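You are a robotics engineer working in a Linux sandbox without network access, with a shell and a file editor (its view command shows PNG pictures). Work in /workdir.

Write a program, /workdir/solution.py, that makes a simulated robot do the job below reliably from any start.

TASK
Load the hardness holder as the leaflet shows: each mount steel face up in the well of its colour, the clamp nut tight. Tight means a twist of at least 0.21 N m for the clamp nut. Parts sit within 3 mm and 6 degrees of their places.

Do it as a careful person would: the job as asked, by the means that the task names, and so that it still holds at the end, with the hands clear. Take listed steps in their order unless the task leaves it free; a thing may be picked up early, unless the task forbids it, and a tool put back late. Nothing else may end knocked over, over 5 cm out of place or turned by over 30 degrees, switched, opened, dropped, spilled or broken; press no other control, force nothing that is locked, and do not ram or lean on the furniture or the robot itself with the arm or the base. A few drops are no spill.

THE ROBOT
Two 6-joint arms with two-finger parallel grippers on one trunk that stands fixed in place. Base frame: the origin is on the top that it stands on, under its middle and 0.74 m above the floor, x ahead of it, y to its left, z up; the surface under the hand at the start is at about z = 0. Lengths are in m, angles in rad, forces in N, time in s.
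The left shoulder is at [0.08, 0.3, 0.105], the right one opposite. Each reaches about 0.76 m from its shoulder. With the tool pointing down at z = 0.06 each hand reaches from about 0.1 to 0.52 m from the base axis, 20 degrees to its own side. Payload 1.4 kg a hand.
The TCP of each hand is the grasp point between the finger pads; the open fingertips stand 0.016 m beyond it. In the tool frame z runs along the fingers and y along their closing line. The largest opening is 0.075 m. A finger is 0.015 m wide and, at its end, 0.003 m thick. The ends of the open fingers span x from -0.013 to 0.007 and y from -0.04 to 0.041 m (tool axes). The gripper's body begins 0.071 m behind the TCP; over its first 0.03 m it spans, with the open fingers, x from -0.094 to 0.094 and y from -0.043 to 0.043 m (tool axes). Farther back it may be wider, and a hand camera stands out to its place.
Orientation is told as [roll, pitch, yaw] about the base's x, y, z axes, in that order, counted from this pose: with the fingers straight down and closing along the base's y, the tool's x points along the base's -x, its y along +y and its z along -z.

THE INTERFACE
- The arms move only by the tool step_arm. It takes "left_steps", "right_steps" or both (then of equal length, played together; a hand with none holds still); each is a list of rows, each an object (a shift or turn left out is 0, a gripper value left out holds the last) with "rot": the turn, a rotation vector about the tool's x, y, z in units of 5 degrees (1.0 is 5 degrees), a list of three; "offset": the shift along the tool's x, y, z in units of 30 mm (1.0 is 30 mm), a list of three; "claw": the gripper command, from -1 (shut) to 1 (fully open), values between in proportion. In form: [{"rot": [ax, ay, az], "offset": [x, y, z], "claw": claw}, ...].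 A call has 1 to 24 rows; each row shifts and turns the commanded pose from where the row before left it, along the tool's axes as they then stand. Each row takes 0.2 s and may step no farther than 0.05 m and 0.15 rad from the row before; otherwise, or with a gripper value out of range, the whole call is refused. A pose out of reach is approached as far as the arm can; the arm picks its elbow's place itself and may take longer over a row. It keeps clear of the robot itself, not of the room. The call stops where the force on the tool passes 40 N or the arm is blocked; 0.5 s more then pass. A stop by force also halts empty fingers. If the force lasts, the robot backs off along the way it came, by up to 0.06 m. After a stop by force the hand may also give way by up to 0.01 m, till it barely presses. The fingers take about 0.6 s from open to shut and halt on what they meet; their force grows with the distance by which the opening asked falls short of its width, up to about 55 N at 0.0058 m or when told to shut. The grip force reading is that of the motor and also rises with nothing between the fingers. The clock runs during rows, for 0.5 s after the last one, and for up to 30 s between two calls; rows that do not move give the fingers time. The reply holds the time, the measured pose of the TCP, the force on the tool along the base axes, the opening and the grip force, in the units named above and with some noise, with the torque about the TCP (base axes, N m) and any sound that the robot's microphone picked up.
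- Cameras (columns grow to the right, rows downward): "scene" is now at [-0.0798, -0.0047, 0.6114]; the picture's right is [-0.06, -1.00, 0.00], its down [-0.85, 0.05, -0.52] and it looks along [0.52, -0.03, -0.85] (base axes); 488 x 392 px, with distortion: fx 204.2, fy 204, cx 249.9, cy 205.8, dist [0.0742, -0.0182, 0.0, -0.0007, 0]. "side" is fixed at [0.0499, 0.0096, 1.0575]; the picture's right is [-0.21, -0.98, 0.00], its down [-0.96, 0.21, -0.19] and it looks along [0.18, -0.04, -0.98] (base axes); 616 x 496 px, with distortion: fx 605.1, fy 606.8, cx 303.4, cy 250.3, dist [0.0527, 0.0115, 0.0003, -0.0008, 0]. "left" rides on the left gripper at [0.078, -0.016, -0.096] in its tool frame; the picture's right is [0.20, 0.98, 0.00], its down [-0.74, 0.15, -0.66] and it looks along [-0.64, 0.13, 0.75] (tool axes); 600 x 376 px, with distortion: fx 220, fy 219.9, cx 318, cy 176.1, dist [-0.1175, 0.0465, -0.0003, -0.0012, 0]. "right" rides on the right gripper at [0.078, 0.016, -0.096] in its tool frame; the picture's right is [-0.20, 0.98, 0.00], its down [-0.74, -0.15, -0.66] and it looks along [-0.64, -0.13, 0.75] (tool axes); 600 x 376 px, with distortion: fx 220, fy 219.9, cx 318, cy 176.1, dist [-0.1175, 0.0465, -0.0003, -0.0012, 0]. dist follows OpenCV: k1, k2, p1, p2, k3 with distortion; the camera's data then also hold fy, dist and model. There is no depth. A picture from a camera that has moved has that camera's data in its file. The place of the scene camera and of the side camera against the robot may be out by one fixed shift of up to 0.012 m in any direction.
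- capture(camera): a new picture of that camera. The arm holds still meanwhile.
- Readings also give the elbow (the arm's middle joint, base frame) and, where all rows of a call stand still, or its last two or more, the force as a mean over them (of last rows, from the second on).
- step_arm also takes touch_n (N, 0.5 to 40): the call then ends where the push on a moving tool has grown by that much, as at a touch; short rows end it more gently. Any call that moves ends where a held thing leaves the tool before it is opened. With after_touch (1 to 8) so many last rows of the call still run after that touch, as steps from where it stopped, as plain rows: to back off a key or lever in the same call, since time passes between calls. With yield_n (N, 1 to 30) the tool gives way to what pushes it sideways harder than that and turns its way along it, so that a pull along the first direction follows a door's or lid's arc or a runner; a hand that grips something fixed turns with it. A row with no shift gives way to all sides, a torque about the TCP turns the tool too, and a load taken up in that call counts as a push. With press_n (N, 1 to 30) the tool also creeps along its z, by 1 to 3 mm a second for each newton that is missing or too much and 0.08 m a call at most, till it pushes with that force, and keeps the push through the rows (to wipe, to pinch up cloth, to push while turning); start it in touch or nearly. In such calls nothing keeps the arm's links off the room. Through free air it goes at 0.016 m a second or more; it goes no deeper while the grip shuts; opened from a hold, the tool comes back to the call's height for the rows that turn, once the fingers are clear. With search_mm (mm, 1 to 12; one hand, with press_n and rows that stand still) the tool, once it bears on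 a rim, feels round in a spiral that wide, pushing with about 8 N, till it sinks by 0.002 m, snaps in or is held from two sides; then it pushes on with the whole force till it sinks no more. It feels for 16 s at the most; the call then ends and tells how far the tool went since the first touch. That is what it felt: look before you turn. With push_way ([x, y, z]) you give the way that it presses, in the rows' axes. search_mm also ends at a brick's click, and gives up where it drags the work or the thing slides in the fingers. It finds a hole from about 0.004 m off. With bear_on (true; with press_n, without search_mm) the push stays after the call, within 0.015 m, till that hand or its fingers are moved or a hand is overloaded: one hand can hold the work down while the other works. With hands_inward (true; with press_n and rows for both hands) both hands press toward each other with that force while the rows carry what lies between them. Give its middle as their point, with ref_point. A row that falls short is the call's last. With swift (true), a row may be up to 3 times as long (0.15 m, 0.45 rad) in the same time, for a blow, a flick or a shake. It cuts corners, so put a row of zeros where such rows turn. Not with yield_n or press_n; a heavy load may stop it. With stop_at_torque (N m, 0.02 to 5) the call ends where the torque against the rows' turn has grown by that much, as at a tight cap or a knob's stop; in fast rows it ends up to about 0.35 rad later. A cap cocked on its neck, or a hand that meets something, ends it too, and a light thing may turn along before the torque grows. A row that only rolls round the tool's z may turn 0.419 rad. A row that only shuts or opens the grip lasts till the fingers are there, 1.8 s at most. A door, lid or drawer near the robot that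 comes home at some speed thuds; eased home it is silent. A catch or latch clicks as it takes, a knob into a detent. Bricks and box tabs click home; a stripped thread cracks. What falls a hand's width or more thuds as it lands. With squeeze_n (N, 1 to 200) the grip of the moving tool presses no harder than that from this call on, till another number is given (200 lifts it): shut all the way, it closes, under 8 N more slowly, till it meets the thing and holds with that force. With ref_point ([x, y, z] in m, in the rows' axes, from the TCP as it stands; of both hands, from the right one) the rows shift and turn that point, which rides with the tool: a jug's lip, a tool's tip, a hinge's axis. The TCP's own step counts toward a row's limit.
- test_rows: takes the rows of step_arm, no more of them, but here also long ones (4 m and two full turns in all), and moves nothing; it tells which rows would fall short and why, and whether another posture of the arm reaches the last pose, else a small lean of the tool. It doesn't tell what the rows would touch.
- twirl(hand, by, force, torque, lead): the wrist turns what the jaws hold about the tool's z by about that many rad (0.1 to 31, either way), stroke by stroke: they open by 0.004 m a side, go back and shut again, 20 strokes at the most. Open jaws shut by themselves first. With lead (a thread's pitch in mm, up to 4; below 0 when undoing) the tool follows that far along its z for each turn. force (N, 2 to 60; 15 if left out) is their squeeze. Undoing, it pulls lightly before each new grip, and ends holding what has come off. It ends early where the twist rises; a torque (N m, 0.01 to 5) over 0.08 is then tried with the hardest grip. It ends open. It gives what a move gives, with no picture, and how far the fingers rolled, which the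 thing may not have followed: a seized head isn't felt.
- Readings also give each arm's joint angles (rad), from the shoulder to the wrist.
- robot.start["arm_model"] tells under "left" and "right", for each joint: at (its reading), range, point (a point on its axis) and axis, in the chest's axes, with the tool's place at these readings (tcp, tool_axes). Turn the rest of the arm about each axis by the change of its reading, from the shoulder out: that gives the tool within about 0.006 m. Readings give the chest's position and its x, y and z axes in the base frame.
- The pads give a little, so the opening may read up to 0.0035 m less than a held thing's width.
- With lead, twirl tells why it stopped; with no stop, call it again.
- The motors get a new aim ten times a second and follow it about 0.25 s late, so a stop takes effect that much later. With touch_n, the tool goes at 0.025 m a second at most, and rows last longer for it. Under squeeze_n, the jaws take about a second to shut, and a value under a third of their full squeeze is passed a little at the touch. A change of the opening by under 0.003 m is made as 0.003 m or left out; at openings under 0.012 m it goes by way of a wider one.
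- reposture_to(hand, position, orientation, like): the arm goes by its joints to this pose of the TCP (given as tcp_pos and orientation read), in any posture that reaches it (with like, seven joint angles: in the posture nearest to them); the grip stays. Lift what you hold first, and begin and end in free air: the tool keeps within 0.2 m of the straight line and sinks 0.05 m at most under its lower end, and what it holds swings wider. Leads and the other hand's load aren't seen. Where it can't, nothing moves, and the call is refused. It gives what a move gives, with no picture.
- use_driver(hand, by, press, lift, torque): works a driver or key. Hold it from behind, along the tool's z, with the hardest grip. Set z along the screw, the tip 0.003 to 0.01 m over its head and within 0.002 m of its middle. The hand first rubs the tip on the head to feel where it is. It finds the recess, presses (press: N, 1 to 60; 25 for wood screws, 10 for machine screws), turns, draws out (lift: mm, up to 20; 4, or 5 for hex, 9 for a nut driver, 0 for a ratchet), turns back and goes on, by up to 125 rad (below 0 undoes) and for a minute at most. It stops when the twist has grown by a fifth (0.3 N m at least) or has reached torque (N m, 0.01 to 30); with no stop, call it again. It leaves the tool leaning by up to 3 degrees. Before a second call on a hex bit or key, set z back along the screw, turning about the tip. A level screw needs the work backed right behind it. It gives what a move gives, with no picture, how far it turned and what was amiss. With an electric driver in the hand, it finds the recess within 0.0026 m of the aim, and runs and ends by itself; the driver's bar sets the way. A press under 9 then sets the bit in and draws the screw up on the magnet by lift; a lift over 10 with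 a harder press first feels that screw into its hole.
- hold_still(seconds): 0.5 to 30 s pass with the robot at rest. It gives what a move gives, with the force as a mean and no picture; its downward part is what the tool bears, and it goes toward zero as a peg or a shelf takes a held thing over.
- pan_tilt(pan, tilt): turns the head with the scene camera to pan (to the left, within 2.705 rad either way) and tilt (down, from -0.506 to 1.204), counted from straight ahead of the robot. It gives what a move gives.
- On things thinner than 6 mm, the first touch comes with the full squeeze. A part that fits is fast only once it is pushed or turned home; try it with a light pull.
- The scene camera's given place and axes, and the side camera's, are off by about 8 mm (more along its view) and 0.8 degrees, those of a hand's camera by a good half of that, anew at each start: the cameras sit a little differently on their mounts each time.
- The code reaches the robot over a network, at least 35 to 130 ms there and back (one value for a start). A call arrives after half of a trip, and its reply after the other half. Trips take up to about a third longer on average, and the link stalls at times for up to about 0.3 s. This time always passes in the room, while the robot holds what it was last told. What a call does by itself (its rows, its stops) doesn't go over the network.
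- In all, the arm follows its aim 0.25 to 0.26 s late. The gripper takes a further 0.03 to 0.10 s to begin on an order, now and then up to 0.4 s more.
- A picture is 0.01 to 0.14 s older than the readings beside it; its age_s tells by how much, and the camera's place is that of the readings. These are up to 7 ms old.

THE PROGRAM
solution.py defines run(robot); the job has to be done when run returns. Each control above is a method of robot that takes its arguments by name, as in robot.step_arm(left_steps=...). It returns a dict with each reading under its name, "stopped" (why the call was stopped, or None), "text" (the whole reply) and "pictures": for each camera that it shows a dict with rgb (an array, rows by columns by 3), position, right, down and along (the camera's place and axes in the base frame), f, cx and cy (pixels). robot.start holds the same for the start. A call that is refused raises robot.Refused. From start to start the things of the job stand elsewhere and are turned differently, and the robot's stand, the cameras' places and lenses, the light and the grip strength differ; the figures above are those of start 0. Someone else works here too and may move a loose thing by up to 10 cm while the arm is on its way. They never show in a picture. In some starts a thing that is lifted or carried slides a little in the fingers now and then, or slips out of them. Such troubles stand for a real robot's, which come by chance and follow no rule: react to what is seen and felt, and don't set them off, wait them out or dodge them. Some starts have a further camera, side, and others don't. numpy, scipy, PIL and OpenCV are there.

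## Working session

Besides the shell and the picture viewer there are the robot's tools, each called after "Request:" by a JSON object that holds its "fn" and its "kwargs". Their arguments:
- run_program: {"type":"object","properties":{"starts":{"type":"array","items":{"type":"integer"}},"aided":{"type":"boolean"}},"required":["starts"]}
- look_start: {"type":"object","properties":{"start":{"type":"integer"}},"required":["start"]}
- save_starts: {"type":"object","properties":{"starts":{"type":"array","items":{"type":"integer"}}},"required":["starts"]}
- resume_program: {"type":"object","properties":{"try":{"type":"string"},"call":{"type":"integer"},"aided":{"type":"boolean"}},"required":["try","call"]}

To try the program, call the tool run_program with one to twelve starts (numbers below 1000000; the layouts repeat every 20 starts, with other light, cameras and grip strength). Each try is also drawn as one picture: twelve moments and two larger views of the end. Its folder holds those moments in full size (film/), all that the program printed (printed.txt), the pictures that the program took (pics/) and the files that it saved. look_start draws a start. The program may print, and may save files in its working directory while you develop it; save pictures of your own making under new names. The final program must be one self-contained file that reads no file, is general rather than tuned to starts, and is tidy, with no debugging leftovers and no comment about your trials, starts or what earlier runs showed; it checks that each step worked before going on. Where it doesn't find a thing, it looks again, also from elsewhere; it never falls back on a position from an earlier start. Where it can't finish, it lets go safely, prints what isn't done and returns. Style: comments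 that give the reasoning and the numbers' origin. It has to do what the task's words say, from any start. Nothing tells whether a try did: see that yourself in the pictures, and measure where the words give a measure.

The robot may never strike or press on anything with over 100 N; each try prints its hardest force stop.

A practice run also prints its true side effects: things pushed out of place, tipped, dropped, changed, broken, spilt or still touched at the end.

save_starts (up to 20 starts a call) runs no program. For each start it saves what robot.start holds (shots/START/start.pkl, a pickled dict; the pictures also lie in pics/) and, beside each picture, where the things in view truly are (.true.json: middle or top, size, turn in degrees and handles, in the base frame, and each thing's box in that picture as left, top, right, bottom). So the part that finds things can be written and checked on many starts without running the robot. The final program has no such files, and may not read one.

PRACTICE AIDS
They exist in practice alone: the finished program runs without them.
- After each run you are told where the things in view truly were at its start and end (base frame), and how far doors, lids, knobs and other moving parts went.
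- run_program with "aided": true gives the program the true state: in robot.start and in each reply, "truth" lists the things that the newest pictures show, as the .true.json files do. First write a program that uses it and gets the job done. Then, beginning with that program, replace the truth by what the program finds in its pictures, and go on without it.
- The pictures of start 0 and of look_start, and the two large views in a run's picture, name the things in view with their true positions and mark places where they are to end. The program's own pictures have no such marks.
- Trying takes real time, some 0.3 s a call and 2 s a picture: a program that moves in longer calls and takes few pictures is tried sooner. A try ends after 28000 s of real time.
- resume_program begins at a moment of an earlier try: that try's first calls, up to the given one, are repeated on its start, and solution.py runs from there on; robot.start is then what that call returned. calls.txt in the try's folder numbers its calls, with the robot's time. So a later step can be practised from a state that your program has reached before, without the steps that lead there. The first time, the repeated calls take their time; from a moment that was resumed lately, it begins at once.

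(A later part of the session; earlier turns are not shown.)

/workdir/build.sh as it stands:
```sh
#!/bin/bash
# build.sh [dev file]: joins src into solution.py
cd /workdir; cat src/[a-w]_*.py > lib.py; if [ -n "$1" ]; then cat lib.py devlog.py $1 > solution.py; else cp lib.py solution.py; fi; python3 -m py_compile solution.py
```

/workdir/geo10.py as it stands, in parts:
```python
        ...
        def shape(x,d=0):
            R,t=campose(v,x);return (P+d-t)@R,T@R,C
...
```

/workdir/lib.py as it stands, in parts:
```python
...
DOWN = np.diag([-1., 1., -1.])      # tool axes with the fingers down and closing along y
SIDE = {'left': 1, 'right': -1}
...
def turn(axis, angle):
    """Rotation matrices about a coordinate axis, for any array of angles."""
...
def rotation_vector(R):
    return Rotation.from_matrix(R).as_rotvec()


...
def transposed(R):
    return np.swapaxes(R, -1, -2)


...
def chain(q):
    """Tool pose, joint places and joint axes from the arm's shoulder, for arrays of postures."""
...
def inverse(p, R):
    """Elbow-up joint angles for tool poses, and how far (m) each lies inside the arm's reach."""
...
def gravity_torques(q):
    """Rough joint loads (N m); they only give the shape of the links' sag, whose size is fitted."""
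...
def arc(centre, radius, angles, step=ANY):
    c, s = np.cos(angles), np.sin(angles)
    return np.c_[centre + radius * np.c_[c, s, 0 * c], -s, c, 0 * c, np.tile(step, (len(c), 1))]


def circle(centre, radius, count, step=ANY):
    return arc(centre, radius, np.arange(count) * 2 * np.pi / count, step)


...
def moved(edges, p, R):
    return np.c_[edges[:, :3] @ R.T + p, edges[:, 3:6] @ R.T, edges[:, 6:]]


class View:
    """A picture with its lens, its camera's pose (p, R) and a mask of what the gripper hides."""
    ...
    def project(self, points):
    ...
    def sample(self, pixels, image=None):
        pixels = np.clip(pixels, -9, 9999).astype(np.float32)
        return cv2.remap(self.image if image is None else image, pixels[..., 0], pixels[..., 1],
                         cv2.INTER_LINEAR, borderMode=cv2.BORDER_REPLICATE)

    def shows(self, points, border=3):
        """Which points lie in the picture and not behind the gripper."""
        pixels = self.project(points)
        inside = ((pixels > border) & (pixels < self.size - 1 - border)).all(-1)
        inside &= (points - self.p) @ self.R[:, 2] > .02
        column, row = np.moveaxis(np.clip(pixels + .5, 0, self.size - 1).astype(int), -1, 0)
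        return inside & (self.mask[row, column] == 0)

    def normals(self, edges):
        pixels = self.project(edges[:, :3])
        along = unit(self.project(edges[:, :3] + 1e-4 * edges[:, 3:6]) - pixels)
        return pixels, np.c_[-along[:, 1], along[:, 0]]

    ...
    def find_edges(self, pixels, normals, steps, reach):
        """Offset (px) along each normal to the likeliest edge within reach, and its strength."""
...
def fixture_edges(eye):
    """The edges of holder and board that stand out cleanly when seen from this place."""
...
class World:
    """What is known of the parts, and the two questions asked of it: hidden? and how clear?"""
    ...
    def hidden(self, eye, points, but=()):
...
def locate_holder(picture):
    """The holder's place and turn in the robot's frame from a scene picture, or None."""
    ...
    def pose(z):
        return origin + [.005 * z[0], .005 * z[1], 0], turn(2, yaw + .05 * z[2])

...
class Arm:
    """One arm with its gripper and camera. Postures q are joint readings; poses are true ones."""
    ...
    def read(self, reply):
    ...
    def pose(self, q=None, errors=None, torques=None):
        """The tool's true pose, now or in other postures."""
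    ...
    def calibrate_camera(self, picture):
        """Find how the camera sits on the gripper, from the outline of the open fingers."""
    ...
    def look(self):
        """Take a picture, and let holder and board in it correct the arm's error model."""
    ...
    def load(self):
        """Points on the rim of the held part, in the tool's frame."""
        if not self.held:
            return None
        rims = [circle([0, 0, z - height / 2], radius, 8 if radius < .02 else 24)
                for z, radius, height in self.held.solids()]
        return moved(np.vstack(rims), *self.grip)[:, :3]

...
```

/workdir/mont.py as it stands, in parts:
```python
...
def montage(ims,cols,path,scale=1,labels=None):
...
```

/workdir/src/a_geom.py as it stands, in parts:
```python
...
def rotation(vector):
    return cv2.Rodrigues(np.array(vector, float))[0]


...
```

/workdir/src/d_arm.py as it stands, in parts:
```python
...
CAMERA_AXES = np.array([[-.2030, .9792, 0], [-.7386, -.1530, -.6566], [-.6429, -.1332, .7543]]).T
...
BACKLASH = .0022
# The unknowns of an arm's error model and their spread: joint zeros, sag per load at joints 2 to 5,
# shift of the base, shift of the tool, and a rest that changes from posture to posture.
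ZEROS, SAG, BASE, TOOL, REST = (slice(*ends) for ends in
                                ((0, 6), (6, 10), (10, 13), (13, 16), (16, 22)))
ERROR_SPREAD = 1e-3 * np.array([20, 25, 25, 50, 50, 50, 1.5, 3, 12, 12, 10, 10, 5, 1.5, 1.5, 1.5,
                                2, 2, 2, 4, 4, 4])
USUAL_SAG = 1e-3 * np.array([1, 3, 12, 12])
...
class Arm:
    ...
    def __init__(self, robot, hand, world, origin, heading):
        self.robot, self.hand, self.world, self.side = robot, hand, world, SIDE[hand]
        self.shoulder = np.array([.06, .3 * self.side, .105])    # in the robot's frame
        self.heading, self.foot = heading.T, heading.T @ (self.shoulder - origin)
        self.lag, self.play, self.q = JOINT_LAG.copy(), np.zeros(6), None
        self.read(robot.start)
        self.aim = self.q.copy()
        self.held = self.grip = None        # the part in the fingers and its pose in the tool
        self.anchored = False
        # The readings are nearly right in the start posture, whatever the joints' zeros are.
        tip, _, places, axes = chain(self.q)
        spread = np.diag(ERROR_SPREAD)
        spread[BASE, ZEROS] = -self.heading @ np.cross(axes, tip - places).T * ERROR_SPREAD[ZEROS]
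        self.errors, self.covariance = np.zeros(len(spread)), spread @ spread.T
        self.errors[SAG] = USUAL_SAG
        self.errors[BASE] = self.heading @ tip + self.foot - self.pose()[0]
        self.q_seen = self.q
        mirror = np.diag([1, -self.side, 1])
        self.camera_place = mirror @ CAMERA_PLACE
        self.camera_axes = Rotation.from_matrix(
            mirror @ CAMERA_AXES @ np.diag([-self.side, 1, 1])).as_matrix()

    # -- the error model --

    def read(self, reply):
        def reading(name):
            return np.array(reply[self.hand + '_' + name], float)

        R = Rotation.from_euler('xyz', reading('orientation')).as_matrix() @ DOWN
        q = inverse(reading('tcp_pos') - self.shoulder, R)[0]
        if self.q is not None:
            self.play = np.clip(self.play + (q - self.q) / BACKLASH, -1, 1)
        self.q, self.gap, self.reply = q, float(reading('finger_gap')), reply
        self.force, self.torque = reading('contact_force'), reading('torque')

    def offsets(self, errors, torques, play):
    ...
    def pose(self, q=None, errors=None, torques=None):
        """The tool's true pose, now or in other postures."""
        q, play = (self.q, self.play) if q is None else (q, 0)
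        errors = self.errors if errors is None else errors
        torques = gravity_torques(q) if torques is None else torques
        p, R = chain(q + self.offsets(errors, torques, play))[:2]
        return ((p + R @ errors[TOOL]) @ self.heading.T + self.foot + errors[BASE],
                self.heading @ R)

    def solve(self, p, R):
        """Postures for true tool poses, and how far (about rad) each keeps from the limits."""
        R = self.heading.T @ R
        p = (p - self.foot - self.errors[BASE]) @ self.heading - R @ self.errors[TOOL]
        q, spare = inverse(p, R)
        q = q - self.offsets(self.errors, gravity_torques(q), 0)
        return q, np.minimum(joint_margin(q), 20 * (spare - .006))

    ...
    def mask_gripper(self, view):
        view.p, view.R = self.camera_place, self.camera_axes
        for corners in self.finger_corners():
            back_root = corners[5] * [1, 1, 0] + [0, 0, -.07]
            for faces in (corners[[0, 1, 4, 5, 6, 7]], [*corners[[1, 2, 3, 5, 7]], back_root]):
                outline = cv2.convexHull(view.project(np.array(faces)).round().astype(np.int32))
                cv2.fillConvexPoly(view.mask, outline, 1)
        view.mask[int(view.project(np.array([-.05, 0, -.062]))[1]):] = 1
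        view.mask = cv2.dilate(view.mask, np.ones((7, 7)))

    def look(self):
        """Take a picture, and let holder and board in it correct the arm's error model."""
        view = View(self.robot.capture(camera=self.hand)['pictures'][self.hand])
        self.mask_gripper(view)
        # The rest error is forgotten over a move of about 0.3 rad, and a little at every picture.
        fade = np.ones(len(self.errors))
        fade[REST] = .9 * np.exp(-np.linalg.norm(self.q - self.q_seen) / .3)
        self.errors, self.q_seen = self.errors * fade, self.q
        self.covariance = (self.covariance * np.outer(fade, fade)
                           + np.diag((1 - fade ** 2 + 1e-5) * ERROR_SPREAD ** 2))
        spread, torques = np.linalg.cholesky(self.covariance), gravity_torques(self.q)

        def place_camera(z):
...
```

```bash
cd /workdir && cat > t2.py <<'EOF'
from lib import *
from mont import montage
import time,pickle,glob,sys
np.set_printoptions(precision=1,suppress=True,linewidth=200)
class Fake:
    def __init__(s,st): s.start=st
    def capture(s,camera): return s.next
ims=[]
for fn in sorted(glob.glob('runs/00[45]*/log.pkl')):
    L=pickle.load(open(fn,'rb'));st=L[0][1];o,R=locate_holder(st['pictures']['scene']);w=World();rb=Fake(st)
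    A={h:Arm(rb,h,w,o,R) for h in SIDE};res={h:[] for h in SIDE};t=time.time()
    for h in SIDE:A[h].calibrate_camera(st['pictures'][h])
    for e in L[1:]:
        if e[0]=='go':A[e[1]].read(e[4])
        if e[0]=='cap' and e[1] in SIDE:
            a=A[e[1]];rb.next=e[2];p0,R0=a.pose();v=a.look();p1,R1=a.pose()
            res[e[1]].append((v.fit.support,v.fit.used,np.linalg.norm(p1-p0)*1e3,np.linalg.norm(rotation_vector(R0.T@R1))*1e3,v.trusted))
            if len(res[e[1]]) in(1,6) and '005' in fn:
                im=np.ascontiguousarray(e[2]['pictures'][e[1]]['rgb']);E=fixture_edges(v.p)[:,:3];ok=v.shows(E)&~w.hidden(v.p,E)
                im[v.mask>0]=im[v.mask>0]//2+np.array([0,60,0],np.uint8)
                for u in v.project(E[ok]).round().astype(int):im[u[1],u[0]]=(255,0,255)
                ims.append(im)
    for h,r in res.items():
        if r:
            r=np.array(r);print(fn[5:-8],h,'%.0fs'%(time.time()-t),'sup',(r[:,0]*10).astype(int),'\n   dp',r[:,2],'\n   dR',r[:,3].round().astype(int),'untrusted',np.flatnonzero(r[:,4]==0))
montage(ims[:9],3,'v/a.png')
EOF
python3 t2.py
```

```text
004_start11 left 2s sup [8 8 8 8 8 8 8 8 8 7 8 8 8 8 8 8 8 8 8 8 8 8 8 8 8 8 8 8 8 8] 
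   dp [11.   0.4  0.5  2.3  0.7  1.3  2.   1.3  1.4  0.8  0.7  2.4  3.5  1.4  0.9  0.2  1.5  0.8  0.4  1.2  1.6  1.3  1.8  5.   4.1  1.8  0.4  1.   1.1  1.5] 
   dR [72  3  2 14 25  4 25  9  5  6  2 15 25 16 17 20 23  8  2 12 17 15 27 18 16  8  6  8 24 19] untrusted []
004_start11 right 2s sup [8 8 8 8 8 8 8 8 8 8 8 8 8 8 8 8 8 8 8 8 8 8 8 8 8 8 8 8 8 8] 
   dp [13.   0.3  1.   1.8  1.2  1.6  1.2  2.1  2.8  0.7  1.1  1.7  2.1  1.7  1.8  0.8  3.4  3.   0.5  3.1  2.8  1.5  1.4  1.9  3.   0.7  0.9  1.8  3.1  1.2] 
   dR [37  5  3 13  3 10 17  5  9  4  2 14  9 14  9 16 14 14  2  9 19 26 26 21 26  9  5  8 23  8] untrusted []
004_start12 left 2s sup [8 8 8 7 8 8 8 8 8 8 8 8 8 8 8 8 8 8 8 9 8 8 8 8 8 8 8 8 8 8] 
   dp [10.7  0.4  0.4  3.   2.6  2.1  1.3  2.2  1.7  0.5  1.7  1.4  0.9  1.5  1.6  2.1  1.4  0.1  0.6  1.4  1.4  2.6  2.8  0.5  2.2  0.4  0.8  1.9  3.4  2.1] 
   dR [48  4  3 20 24 18 15 11 22 10  8  6 13 14 14  3  7  8  3 10 17 20 24 17 11  4  3  5 16 16] untrusted []
004_start12 right 2s sup [8 8 8 8 8 8 8 9 8 8 8 8 8 8 8 8 8 8 8 8 8 8 8 9 8 8 8 8 8 8] 
   dp [17.9  0.2  0.5  2.4  4.4  4.6  2.9  1.7  2.5  0.8  1.6  1.3  1.8  1.7  1.5  2.6  3.1  1.3  1.1  0.6  1.   3.1  1.3  2.1  1.5  1.3  0.5  2.7  2.   2.1] 
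   dR [77  5  2 13 12 27 16  8  6  3  5  9 10 10  9 23 12  6  4 11 22 12 13 12 11  3  3 10 22 23] untrusted []
004_start4 left 2s sup [8 8 8 8 8 8 7 8 8 8 8 8 8 8 8 8 8 8 8 9 8 8 8 8 8 8 8 8 8 8] 
   dp [6.8 0.4 0.4 2.1 3.2 1.4 1.9 2.  1.8 0.3 1.5 1.1 0.8 0.9 1.6 2.4 2.5 0.9 0.2 1.1 2.4 1.5 1.8 1.3 3.  1.  1.4 1.9 2.9 1.4] 
   dR [86  2  4 15 18 11  5 10 10  3  6 14  3  2 11 12 11  5  3  8 11  8  6  5 12  4  4  8 13  4] untrusted []
004_start4 right 2s sup [8 9 9 8 8 8 8 8 8 8 8 8 9 8 8 8 8 8 8 8 8 8 8 8 8 8 8 8 8 8] 
   dp [10.   0.3  0.6  1.4  0.3  1.1  2.   1.2  0.4  0.3  0.6  1.   1.4  0.7  1.1  1.2  1.   0.5  1.3  1.1  1.   1.8  0.3  2.2  0.8  0.2  0.7  1.7  1.6  1. ] 
   dR [46  1  4  5  3  4  9 10  4  2  2  4  9 12  5  4  4  2  5  6  4  6  2 12  9  1  2  6  6  9] untrusted []
005_start16 left 1s sup [8 8 6 5 6 8 6 6 5 8 6 7 6 6 8 7 7 7 8 8 8 7 1 5] 
   dp [7.5 2.2 5.4 1.5 0.7 3.8 4.7 0.8 4.7 2.  2.2 2.2 1.2 1.6 1.2 2.9 1.6 2.7 1.  1.1 4.  0.3 1.1 0.6] 
   dR [56  6  7 10  2 16 23  5 26  9 12 11  8  7  8 11  6 13  5  5 18  7  5  3] untrusted [22]
005_start16 right 1s sup [8 8 9 8 9 9 9 9 9 8 9 8 8 8 8 9 9 8 8 8 9 8 8 8] 
   dp [9.8 0.7 0.4 2.6 0.5 1.8 0.8 0.9 2.1 1.4 2.4 1.4 0.6 1.8 1.3 0.5 4.9 6.1 3.8 0.1 0.7 1.5 3.  2.4] 
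   dR [88  4  7 11  3 11  2  5 10  5 12  8 13  6  5  3 22 30 16  2 10 12 11 10] untrusted []
005_start2 left 1s sup [8 8 6 8 8 7 8 8 8 6 7 6 8 8 8 8 7 8 8 8 8 8 8 8] 
   dp [36.9  1.6  2.4  1.4  2.5  1.1  4.7  1.3  2.3  1.1  1.2  1.9  1.2  1.   1.1  2.1  2.1  0.6  1.7  1.4  1.1  1.2  1.1  2.5] 
   dR [110   5   7   3  10   6  16   2   4   7   7   8   5   6   6  11   6   2  10   6   6   5   4   9] untrusted []
005_start2 right 1s sup [0 8 8 8 9 8 8 8 8 9 8 8 8 9 8 8 9 8 8 8 8 9 8 8] 
   dp [ 0.  11.1  3.5  1.5  2.3  6.   3.4  0.2  0.9  2.2  1.8  3.1  1.8  0.4  1.2  2.1  3.1  2.2  1.5  0.5  2.1  2.2  1.4  2.6] 
   dR [ 0 65 14  3  5 13 13  1  6  8 10 15  8  2  7 14 14 10  7  3 12 11  5 10] untrusted [0]
005_start4 left 1s sup [8 8 7 7 7 8 7 6 8 8 7 8 6 6 8 7 8 7 8 8 6 8 8 5] 
   dp [8.6 2.3 3.  4.2 4.3 1.8 0.8 1.8 1.1 1.7 0.6 1.9 3.2 0.3 3.2 2.5 2.1 3.8 2.4 0.9 2.2 1.8 2.1 3.8] 
   dR [101   7  19  13  19   7   7   7   9   8   4   8  17   1  15  10  10  19  13   3  13  13   9  23] untrusted []
005_start4 right 1s sup [8 8 8 9 8 8 9 8 9 9 8 8 9 8 8 8 9 8 8 8 8 9 8 8] 
   dp [8.  0.7 2.  1.2 1.1 2.1 1.5 0.7 1.1 0.3 0.9 1.2 0.7 0.9 0.7 0.6 0.8 2.  0.8 0.6 1.  1.3 1.6 3.6] 
   dR [41  2  7  6  6  4  8  4  5  3  2  5  3  3  3  3  5  6  3  2  3  7  6 17] untrusted []
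```

View /workdir/v/a.png

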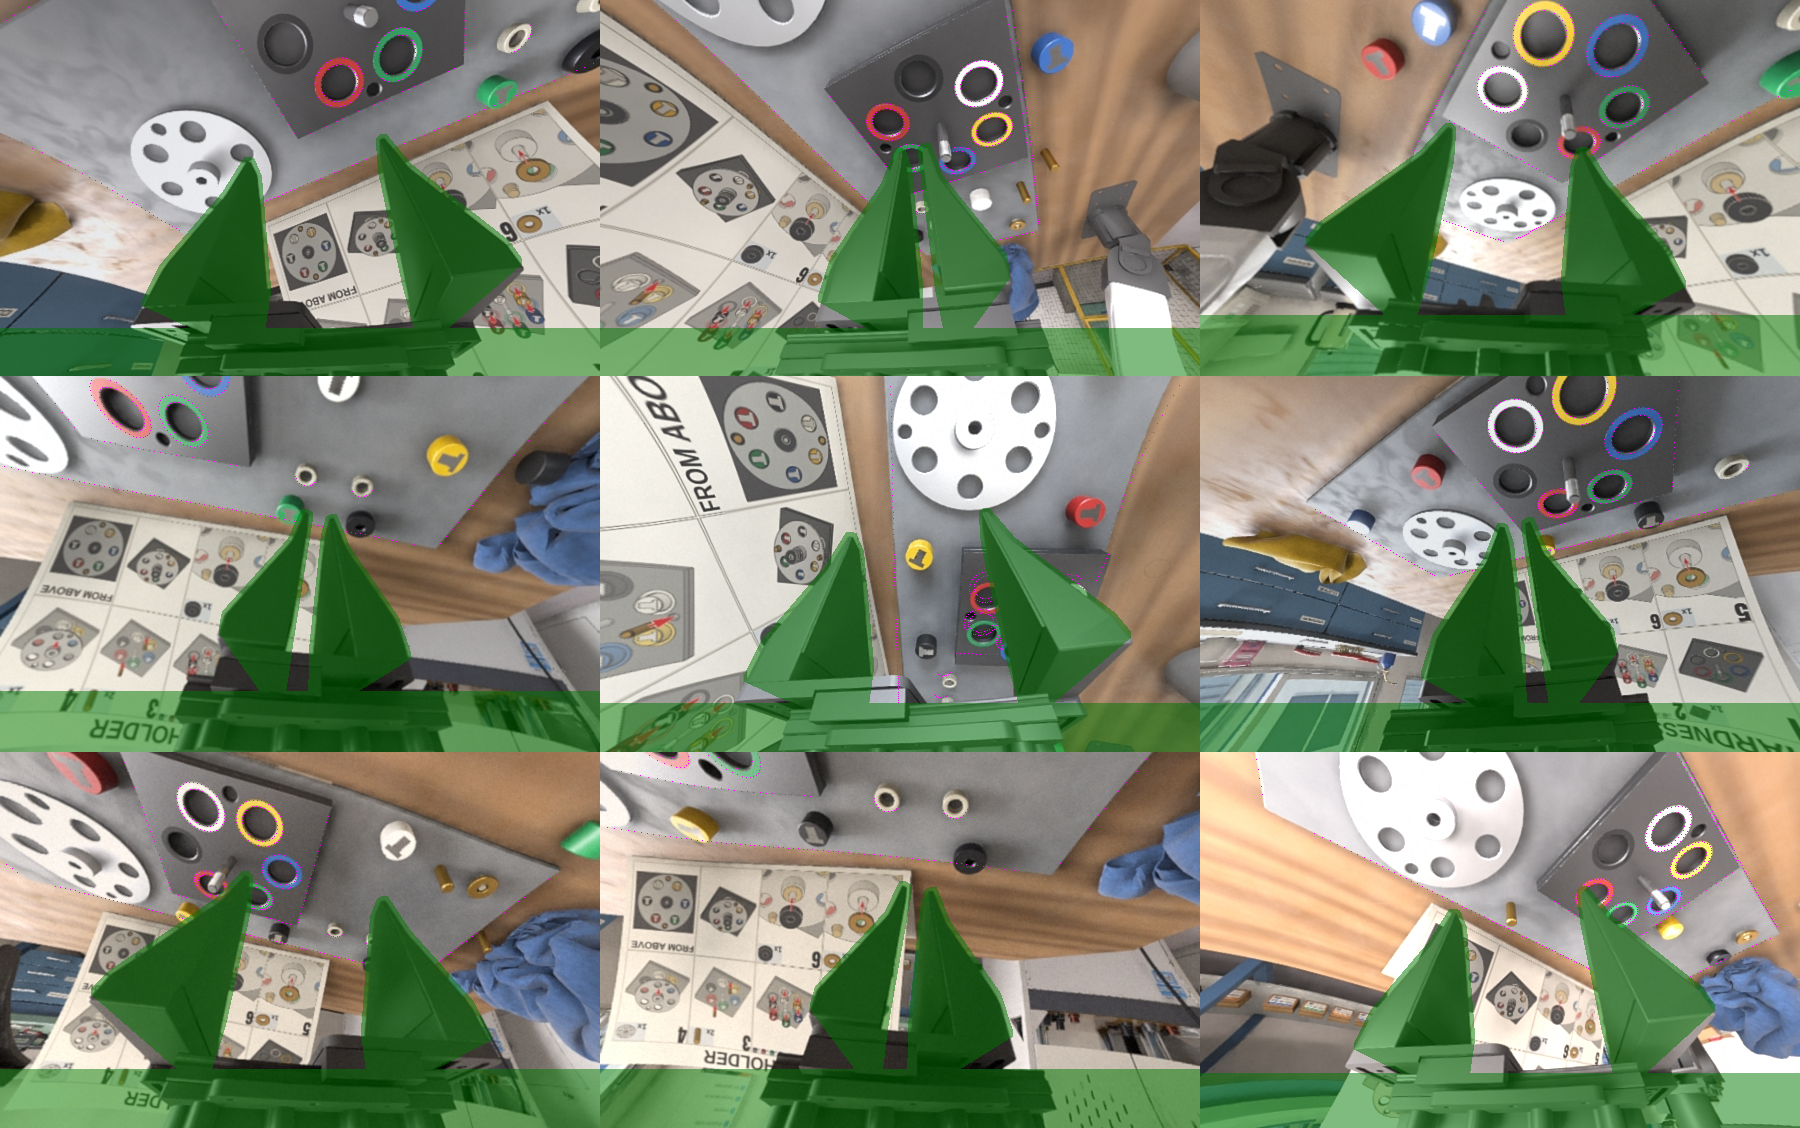

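```bash
cd /workdir && python3 - <<'EOF'
import re
s=open('src/d_arm.py').read()
s=s.replace("""        R = Rotation.from_euler('xyz', reading('orientation')).as_matrix() @ DOWN
        q = inverse(reading('tcp_pos') - self.shoulder, R)[0]
        if self.q is not None:
            self.play = np.clip(self.play + (q - self.q) / BACKLASH, -1, 1)
        self.q, self.gap, self.reply = q, float(reading('finger_gap')), reply
        self.force, self.torque = reading('contact_force'), reading('torque')
""","""        self.note(reading('tcp_pos'),
                  Rotation.from_euler('xyz', reading('orientation')).as_matrix() @ DOWN)
        self.gap, self.reply = float(reading('finger_gap')), reply
        self.force, self.torque = reading('contact_force'), reading('torque')

    def note(self, p, R):
        \"\"\"Take in a reading of the tool's pose, given in the robot's frame.\"\"\"
        q = inverse(p - self.shoulder, R)[0]
        if self.q is not None:
            self.play = np.clip(self.play + (q - self.q) / BACKLASH, -1, 1)
        self.q = q
""")
s=s.replace("""            mirror @ CAMERA_AXES @ np.diag([-self.side, 1, 1])).as_matrix()
""","""            mirror @ CAMERA_AXES @ np.diag([-self.side, 1, 1])).as_matrix()
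        # A picture tells where the tool was read when it was taken, through the nominal mount.
        view, (tip, R) = View(robot.start['pictures'][hand]), chain(self.q)[:2]
        self.nominal = (self.camera_place, view.R.T @ R,
                        view.p - R @ self.camera_place - tip - self.shoulder)
""")
s=s.replace("""        self.mask_gripper(view)
        # The rest""","""        place, axes, shift = self.nominal
        self.note(view.p - view.R @ axes @ place - shift, view.R @ axes)
        self.mask_gripper(view)
        # The rest""")
s=s.replace("np.array([-.05, 0, -.062])","np.array([-.05, 0, -.045])")
open('src/d_arm.py','w').write(s)
EOF
./build.sh; cat > t3.py <<'EOF'
import lib
from lib import *
import time,pickle,glob,sys
np.set_printoptions(precision=1,suppress=True,linewidth=200)
class Fake:
    def __init__(s,st): s.start=st
    def capture(s,camera): return s.next
lib.ERROR_SPREAD[REST]*=5
D=[]
for fn in sorted(glob.glob('runs/005*/log.pkl')):
    L=pickle.load(open(fn,'rb'));st=L[0][1];o,R=locate_holder(st['pictures']['scene']);w=World();rb=Fake(st)
    A={h:Arm(rb,h,w,o,R) for h in SIDE};res={h:[] for h in SIDE};t=time.time()
    for h in SIDE:A[h].calibrate_camera(st['pictures'][h])
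    for e in L[1:]:
        if e[0]=='go':A[e[1]].read(e[4])
        if e[0]=='cap' and e[1] in SIDE:
            a=A[e[1]];rb.next=e[2];v=a.look()
            if v.trusted and v.fit.used>250:res[e[1]].append((a.q.copy(),a.play.copy(),*a.pose()))
    for h in SIDE:D.append((fn,A[h],res[h]))
from scipy.optimize import least_squares
for name,on in (('base',[]),('backlash',[0]),('gain',[1]),('both',[0,1]),('sin',[0,2,3])):
  print(name)
  for fn,a,r in D:
    q,pl,p,R=[np.array(k) for k in zip(*r)];tq=gravity_torques(q)
    sig=np.r_[ERROR_SPREAD[:16],*[[s if k in on else 1e-7]*6 for k,s in enumerate((.004,.02,.02,.02))]]
    def raw(z):
        x=z*sig;qq=q+x[:6]+np.r_[0,x[6:10]+USUAL_SAG,0]*tq-(x[16:22]+BACKLASH)*pl+x[22:28]*(q-q.mean(0))+x[28:34]*np.sin(q)+x[34:40]*(np.cos(q)-np.cos(q).mean(0))
        pp,RR=chain(qq)[:2];pp=(pp+RR@x[13:16])@a.heading.T+a.foot+x[10:13];RR=a.heading@RR
        return np.c_[pp-p,rotation_vector(transposed(R)@RR)]
    s=least_squares(lambda z:np.r_[(raw(z)/([.001]*3+[.004]*3)).ravel(),z],np.zeros(40));x=s.x*sig*1e3
    print(fn[9:-8],a.hand,len(q),'cost %.0f'%s.cost,raw(s.x).std(0)*1e3,x[6:10]+USUAL_SAG*1e3,(x[16:22]+2.2) if 0 in on else '',x[22:28] if 1 in on else '')
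EOF
python3 t3.py
```

```text
base
start16 left 17 cost 61 [0.7 0.7 1.4 5.1 4.9 3.7] [0.9 2.8 7.4 8.8]  
start16 right 22 cost 76 [0.7 0.5 1.2 4.3 5.3 3.6] [-0.3  5.9 22.6  3.7]  
start2 left 20 cost 45 [0.7 0.5 1.  3.2 2.9 2.9] [ 1.6  1.5  4.  15.3]  
start2 right 17 cost 106 [0.5 0.7 0.7 9.  6.6 6.3] [-0.7  3.2 13.6  1.8]  
start4 left 21 cost 99 [0.5 0.7 1.2 5.8 4.  4.8] [  0.3   3.8   8.8 -24.3]  
start4 right 15 cost 31 [0.6 0.6 1.  3.2 3.6 2.1] [0.7 2.4 4.9 5.2]  
backlash
start16 left 17 cost 54 [0.7 0.7 1.3 4.3 4.6 3.7] [1.2 1.5 3.1 7.9] [ 2.6  0.1 -1.5  2.4  2.9  2.6] 
start16 right 22 cost 71 [0.6 0.4 1.2 4.4 5.3 3. ] [-0.2  6.  23.4 -2.5] [2.2 2.1 2.  1.  3.8 0.1] 
start2 left 20 cost 43 [0.6 0.5 1.  3.1 2.7 3. ] [ 1.6  1.6  5.4 12.3] [2.6 1.  0.8 1.9 3.  1.6] 
start2 right 17 cost 97 [0.4 0.7 0.7 8.9 6.3 5.4] [-0.5  3.4 18.9  2.8] [4.5 2.4 1.4 0.3 2.  6.9] 
start4 left 21 cost 94 [0.5 0.7 1.2 5.7 4.2 4.5] [  0.1   4.1  11.7 -20.5] [ 2.6 -0.4  0.7  0.9  1.3  4.2] 
start4 right 15 cost 25 [0.6 0.4 0.9 2.9 3.  2. ] [0.7 2.8 3.2 4.3] [3.5 3.8 0.9 3.6 2.9 2.7] 
gain
start16 left 17 cost 57 [0.7 0.7 1.4 4.9 4.8 3.2] [ 0.5  2.   5.2 11.4]  [ -1.3   7.2   5.4 -14.1   3.5  -2.8]
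start16 right 22 cost 73 [0.6 0.6 1.2 4.3 5.4 2.9] [ 1.3  5.4 18.7 10.2]  [  3.9 -10.3   2.1  -5.3  11.3   0.9]
start2 left 20 cost 44 [0.6 0.5 1.  3.  2.8 2.9] [ 1.3  2.3 12.2 12.6]  [ 0.7  4.2  1.6 16.2 -3.2 -0.5]
start2 right 17 cost 102 [0.4 0.7 0.7 8.9 6.3 6.4] [ 0.7  2.9 18.1 10.5]  [-4.6 -8.4  6.9  8.   9.6 -1.8]
start4 left 21 cost 84 [0.5 0.6 1.1 5.7 4.4 4.2] [0.6 3.3 7.8 6.8]  [-6.4 -2.9  1.7 -5.  32.  -3.1]
start4 right 15 cost 30 [0.6 0.6 1.  3.2 3.5 1.9] [ 0.8  2.4  9.2 11. ]  [ 0.3  4.2  5.1  9.4  6.4 -1. ]
both
start16 left 17 cost 51 [0.7 0.6 1.3 4.4 4.5 3. ] [ 0.4  1.4  1.6 11.1] [ 2.5  0.  -1.6  2.2  3.2  1.2] [-0.3  6.2 -0.6 -5.4  5.2 -3.7]
start16 right 22 cost 67 [0.6 0.5 1.2 4.2 5.3 2.5] [ 1.3  5.5 18.3  8.2] [2.4 2.  2.2 1.1 4.9 0.3] [  3.4 -10.9   2.   -7.   22.6   0.2]
start2 left 20 cost 41 [0.6 0.5 1.  2.8 2.6 2.8] [ 1.3  2.5 13.9 12.1] [2.8 1.  0.6 2.5 2.9 1. ] [ 0.7  2.7  0.8 20.  -0.1 -1.3]
start2 right 17 cost 95 [0.4 0.7 0.7 9.  6.  5.5] [ 0.7  2.9 17.6 10.6] [3.9 2.8 2.1 0.3 2.3 7.2] [-2.6 -7.5  5.4 -2.1  9.1  0.4]
start4 left 21 cost 82 [0.5 0.6 1.1 5.3 4.7 4.2] [0.7 3.6 9.9 6.3] [ 2.1 -0.4  1.   0.6  2.9  1.8] [-6.7 -5.3  0.4 -8.1 34.9 -3.4]
start4 right 15 cost 23 [0.6 0.4 0.9 2.8 2.8 1.8] [ 0.8  2.9  7.6 10.6] [3.6 3.8 0.9 4.1 3.3 1.4] [ 1.2  1.7  3.6 17.3  8.7 -1.9]
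sin
start16 left 17 cost 48 [0.7 0.6 1.3 4.2 4.4 2.7] [ 0.5  1.2  0.9 11.1] [ 2.4  0.1 -1.2  1.9  3.2  1.1] 
start16 right 22 cost 64 [0.6 0.4 1.2 4.1 5.2 2.1] [ 1.4  5.4 18.9  8.1] [2.9 1.9 2.  1.1 4.8 0.7] 
start2 left 20 cost 40 [0.6 0.5 1.  2.8 2.5 2.7] [ 1.2  2.5 14.6 12.1] [2.9 0.9 0.6 2.6 2.9 1. ] 
start2 right 17 cost 91 [0.4 0.8 0.7 8.9 5.9 4.8] [ 0.7  2.8 17.6 10.5] [4.1 2.7 2.1 0.4 2.4 7.3] 
start4 left 21 cost 78 [0.5 0.6 1.1 5.3 4.6 3.5] [0.8 3.7 9.6 6.3] [ 2.4 -0.2  1.1  0.6  2.9  1. ] 
start4 right 15 cost 23 [0.6 0.4 0.9 2.8 2.8 1.5] [ 0.8  2.9  6.5 10.5] [3.7 3.8 1.  4.3 3.3 1.5] 
```

```bash
cd /workdir && python3 - <<'EOF'
s=open('t3.py').read()
s=s.replace("for name,on in (('base',[]),('backlash',[0]),('gain',[1]),('both',[0,1]),('sin',[0,2,3])):","for name,on in (('toolrot',[2]),):")
s=s.replace("+x[28:34]*np.sin(q)+x[34:40]*(np.cos(q)-np.cos(q).mean(0))","").replace("RR=a.heading@RR","RR=a.heading@RR@rotation(x[28:31])").replace("x[22:28] if 1 in on else ''","x[28:31],x[13:16]")
exec(s)
EOF
```

```text
toolrot
start16 left 17 cost 59 [0.7 0.7 1.4 5.  4.7 3.7] [ 1.1  2.8 10.9 10.4]  [ 2.5 -2.6 -3.7] [-0.7 -0.3 -0. ]
start16 right 22 cost 62 [0.7 0.5 1.2 4.1 4.7 3.4] [-0.2  5.8 26.4  9.4]  [ 1.6 -6.2 -1.2] [-0.5 -0.2 -0.2]
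start2 left 20 cost 45 [0.7 0.5 1.  3.1 3.  2.9] [ 1.6  1.5  4.4 17.1]  [ 0.  -1.2 -2.5] [-0.5  0.6  0.2]
start2 right 17 cost 98 [0.6 0.7 0.6 9.  6.1 6.2] [-0.6  3.  13.7 10.7]  [-2.9 -5.   7.5] [-0.5  0.4  0.5]
start4 left 21 cost 51 [0.5 0.6 1.1 3.2 3.9 4.2] [ 0.   3.8 16.1 13.6]  [ -2.8 -12.6   3.5] [-0.5  0.3 -0.1]
start4 right 15 cost 23 [0.5 0.6 1.  2.6 3.3 2.1] [0.4 2.1 1.6 7.9]  [ 5.8 -0.2  2.2] [-0.4 -0.2 -0.1]
```

```bash
cd /workdir && df -h . | tail -1; du -sh runs/005_start4; ls runs/005_start4 runs/005_start4/pics | head -30; head -12 runs/005_start4/calls.txt | cut -c1-200; python3 -c "
import pickle,cv2,numpy as np,glob
L=pickle.load(open('runs/005_start4/log.pkl','rb'))
c=[e for e in L if e[0]=='cap'][0];p=c[2]['pictures'][c[1]];print({k:(v if k!='rgb' else 0) for k,v in p.items()},c[2].keys(),c[2].get('text'))
f=sorted(glob.glob('runs/005_start4/pics/*.*g'));print(f[:7])
for x in f[:7]:
    im=cv2.imread(x)[...,::-1]
    if im.shape==p['rgb'].shape: print(x,np.abs(im.astype(int)-p['rgb']).mean())
print([e for e in L if e[0]=='go'][0][4]['text'])
"
```

```text
/dev/vda        252G  3.0G   79G   4% /
55M	runs/005_start4
runs/005_start4:
calls.txt
film
film.png
log.pkl
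pics
printed.txt
solution.py

runs/005_start4/pics:
000_left.json
000_left.png
000_right.json
000_right.png
000_scene.json
000_scene.png
000_side.json
000_side.png
003_right.json
003_right.png
011_right.json
011_right.png
015_right.json
015_right.png
018_right.json
018_right.png
020_right.json
020_right.png
023_right.json
023_right.png
1 1.0 s step_arm
2 3.3 s step_arm
3 3.4 s capture
4 4.8 s step_arm
5 5.9 s step_arm
6 7.3 s step_arm
7 8.5 s step_arm
8 9.6 s step_arm
9 10.8 s step_arm
10 10.8 s capture
11 12.2 s step_arm
12 14.6 s step_arm
{'position': array([ 0.2752, -0.1973,  0.2335]), 'right': array([-0.6035,  0.7923,  0.0893]), 'down': array([0.6228, 0.3985, 0.6732]), 'along': array([ 0.4978,  0.4619, -0.734 ]), 'f': 220.0, 'cx': 318.0, 'cy': 176.1, 'fy': 219.9, 'dist': array([-0.1175,  0.0465, -0.0003, -0.0012,  0.    ]), 'model': 'radial', 'age_s': 0.042, 'rgb': 0} dict_keys(['stopped', 'text', 'taken', 'truth', 'pictures']) taken
['runs/005_start4/pics/000_left.png', 'runs/005_start4/pics/000_right.png', 'runs/005_start4/pics/000_scene.png', 'runs/005_start4/pics/000_side.png', 'runs/005_start4/pics/003_right.png', 'runs/005_start4/pics/011_right.png', 'runs/005_start4/pics/015_right.png']
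runs/005_start4/pics/000_left.png 78.48046394799054
runs/005_start4/pics/000_right.png 59.877405437352245
runs/005_start4/pics/003_right.png 0.0
runs/005_start4/pics/011_right.png 30.64677600472813
runs/005_start4/pics/015_right.png 59.12896867612293
clock: 1.0
left_tcp_pos: [0.3978, 0.2916, 0.1092]
left_orientation: [-0.021, 0.003, 0.007]
left_contact_force: [-0.3, 0.5, -0.2]
left_torque: [0.01, 0.0, 0.01]
left_finger_gap: 0.075
left_grip_force: 0.1
left_joint angles: [0.012, 0.433, 0.0, 1.36, 1.353, 1.55, 0.019]
left_elbow: [0.191, 0.2979, 0.3451]
right_tcp_pos: [0.378, -0.2595, 0.1597]
right_orientation: [0.024, -0.098, 0.016]
right_contact_force: [3.7, 0.4, 3.2]
right_torque: [0.08, -0.06, 0.01]
right_finger_gap: 0.075
right_grip_force: 0.0
right_joint angles: [0.106, 0.274, 0.0, 1.361, 1.405, 1.555, 0.089]
right_elbow: [0.151, -0.2899, 0.3591]
right joints allow a turn about the tool's z of: [1.92, -2.269]
chest position: [-0.0001, 0.0, 0.1049]
chest axes: [[1.0, 0.0, 0.0], [0.0, 1.0, 0.0], [0.0, 0.0, 1.0]]
head pan, tilt: [-0.077, 0.956]
```

```bash
cd /workdir && python3 - <<'EOF'
s=open('src/d_arm.py').read()
s=s.replace("""# shift of the base, shift of the tool, and a rest that changes from posture to posture.
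ZEROS, SAG, BASE, TOOL, REST = (slice(*ends) for ends in
                                ((0, 6), (6, 10), (10, 13), (13, 16), (16, 22)))
ERROR_SPREAD = 1e-3 * np.array([20, 25, 25, 50, 50, 50, 1.5, 3, 12, 12, 10, 10, 5, 1.5, 1.5, 1.5,
                                2, 2, 2, 4, 4, 4])""","""# shift of the base, shift and turn of the tool, and a rest that changes from posture to posture.
ZEROS, SAG, BASE, TOOL, TOOL_TURN, REST = (
    slice(*ends) for ends in itertools.pairwise((0, 6, 10, 13, 16, 19, 25)))
ERROR_SPREAD = 1e-3 * np.array([20, 25, 25, 50, 50, 50, 1.5, 3, 8, 8, 10, 10, 5, 1, 1, 1, 5, 5, 5,
                                2, 3, 3, 6, 6, 6])""")
s=s.replace("""                self.heading @ R)
""","""                self.heading @ R @ rotation(errors[TOOL_TURN]))
""")
s=s.replace("""        R = self.heading.T @ R
""","""        R = self.heading.T @ R @ rotation(-self.errors[TOOL_TURN])
""")
open('src/d_arm.py','w').write(s)
EOF
./build.sh; cat > t4.py <<'EOF'
from lib import *
from mont import montage
import time,pickle,glob,sys
np.set_printoptions(precision=1,suppress=True,linewidth=200)
class Fake:
    def __init__(s,st): s.start=st
    def capture(s,camera): return s.next
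VS=[]
for fn in sorted(glob.glob('runs/005*/log.pkl')):
    L=pickle.load(open(fn,'rb'));st=L[0][1];o,R=locate_holder(st['pictures']['scene']);w=World();rb=Fake(st)
    A={h:Arm(rb,h,w,o,R) for h in SIDE};H=np.array([t['centre'] for t in st['truth'] if t['name']=='holder base'][0])*[1,1,0]
    for h in SIDE:A[h].calibrate_camera(st['pictures'][h])
    for e in L[1:]:
        if e[0]=='go':A[e[1]].read(e[4])
        if e[0]=='cap' and e[1] in SIDE:
            a=A[e[1]];rb.next=e[2];v=a.look();v.truth=st['truth'];v.H=H;v.fn=fn;v.fit=None
            if v.trusted:VS.append(v)
ims=[];T=[]
for v in VS:
    for t in v.truth:
        c=np.array(t['centre'])-v.H
        if t['name']=='polished mount' and t['tilt']==0 and np.linalg.norm(c-v.p)<.27 and v.shows(circle(c,.025,8)[:,:3]).all():
            g=np.mgrid[-.02:.02:.0004,-.02:.02:.0004];P=np.stack([-g[0],-g[1],0*g[0]+.01],-1)@turn(2,np.radians(t['yaw'])).T+c
            ims.append(v.sample(v.project(P)).clip(0,255).astype(np.uint8))
montage(ims[:60],15,'v/a.png');print(len(ims))
def cov(v,x):
    c=x[:2];R=turn(2,x[2]);away=np.arctan2(*(c-v.p[:2])[::-1])-x[2]
    E=[arc([0,0,x[3]],x[4],away+np.linspace(-1.4,1.4,40),(-1,-1,-1))]
    for k in range(6):E.append(arc(turn(2,np.radians(30+60*k))@[x[5],0,x[3]],x[6],away+np.pi+np.linspace(-1.4,1.4,12),(1,1,1)))
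    for s in(1,-1):E.append(arc([s*x[7],0,x[3]],x[8],away+np.pi+np.linspace(-1.4,1.4,8),(1,1,1)))
    E.append(arc([0,0,x[9]],x[10],away+np.pi+np.linspace(-1.4,1.4,8),(1,1,1)))
    E.append(arc([0,0,x[9]],x[11],away+np.linspace(-1.4,1.4,12)))
    return moved(np.vstack(E),[*c,0],R)
def multi(VS,shape,x,sig,reaches=(5,4,3,2,2,2)):
    x=np.array(x,float);x0=x.copy();sig=np.array(sig,float)
    for reach in reaches:
        Js=[];rs=[];ws=[]
        for v in VS:
            E=shape(v,x);ok=v.shows(E[:,:3])&(np.linalg.norm(E[:,:3]-v.p,axis=1)<.35)
            if ok.sum()<6:continue
            uv,n=v.normals(E[ok]);d,g=v.find_edges(uv,n,E[ok,6:],reach)
            Js.append(np.stack([((v.project(shape(v,x+1e-3*e)[ok,:3])-uv)*n).sum(1)*1e3 for e in np.diag(sig)],1));rs.append(d);ws.append(g*g/(g*g+100)*(g>3))
        J=np.vstack(Js);r0=np.concatenate(rs);w0=np.concatenate(ws);z=np.zeros(len(x))
        for sc in(.6,.4,.25,.25,.25):
            r=r0-J@z;w=w0/(1+(r/sc/reach)**2)**2;z+=np.linalg.solve(J.T@(J*w[:,None])+np.eye(len(x)),J.T@(w*r)-z-(x-x0)/sig)
        x=x+z*sig
    return x*1e3,np.mean(np.abs(r)<.7),len(r)
for fn in sorted({v.fn for v in VS}):
    V=[v for v in VS if v.fn==fn];t=[t for t in V[0].truth if t['name']=='window cover'][0];c=np.array(t['centre'])-V[0].H
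    print(t['yaw'],*multi(V,cov,[*c[:2],np.radians(t['yaw']+90),.0145,.078,.054,.0115,.066,.0065,.03,.006,.014],[.003,.003,.03]+[.002]*9))
EOF
python3 t4.py
```

```text
120
-90.0 [  74.8 -205.7   -1.3   15.    78.6   54.2   12.6   66.3    6.6   30.     5.7   17.8] 0.8965952080706179 1586
-90.0 [  74.6 -205.5   -0.9   15.2   78.5   54.1   12.6   66.2    6.6   30.6    5.8   17.5] 0.8941709111488398 1767
-90.0 [  74.9 -205.9    0.7   14.9   78.4   54.1   12.5   66.3    6.5   30.     5.7   17.7] 0.8813021040095276 2519
```

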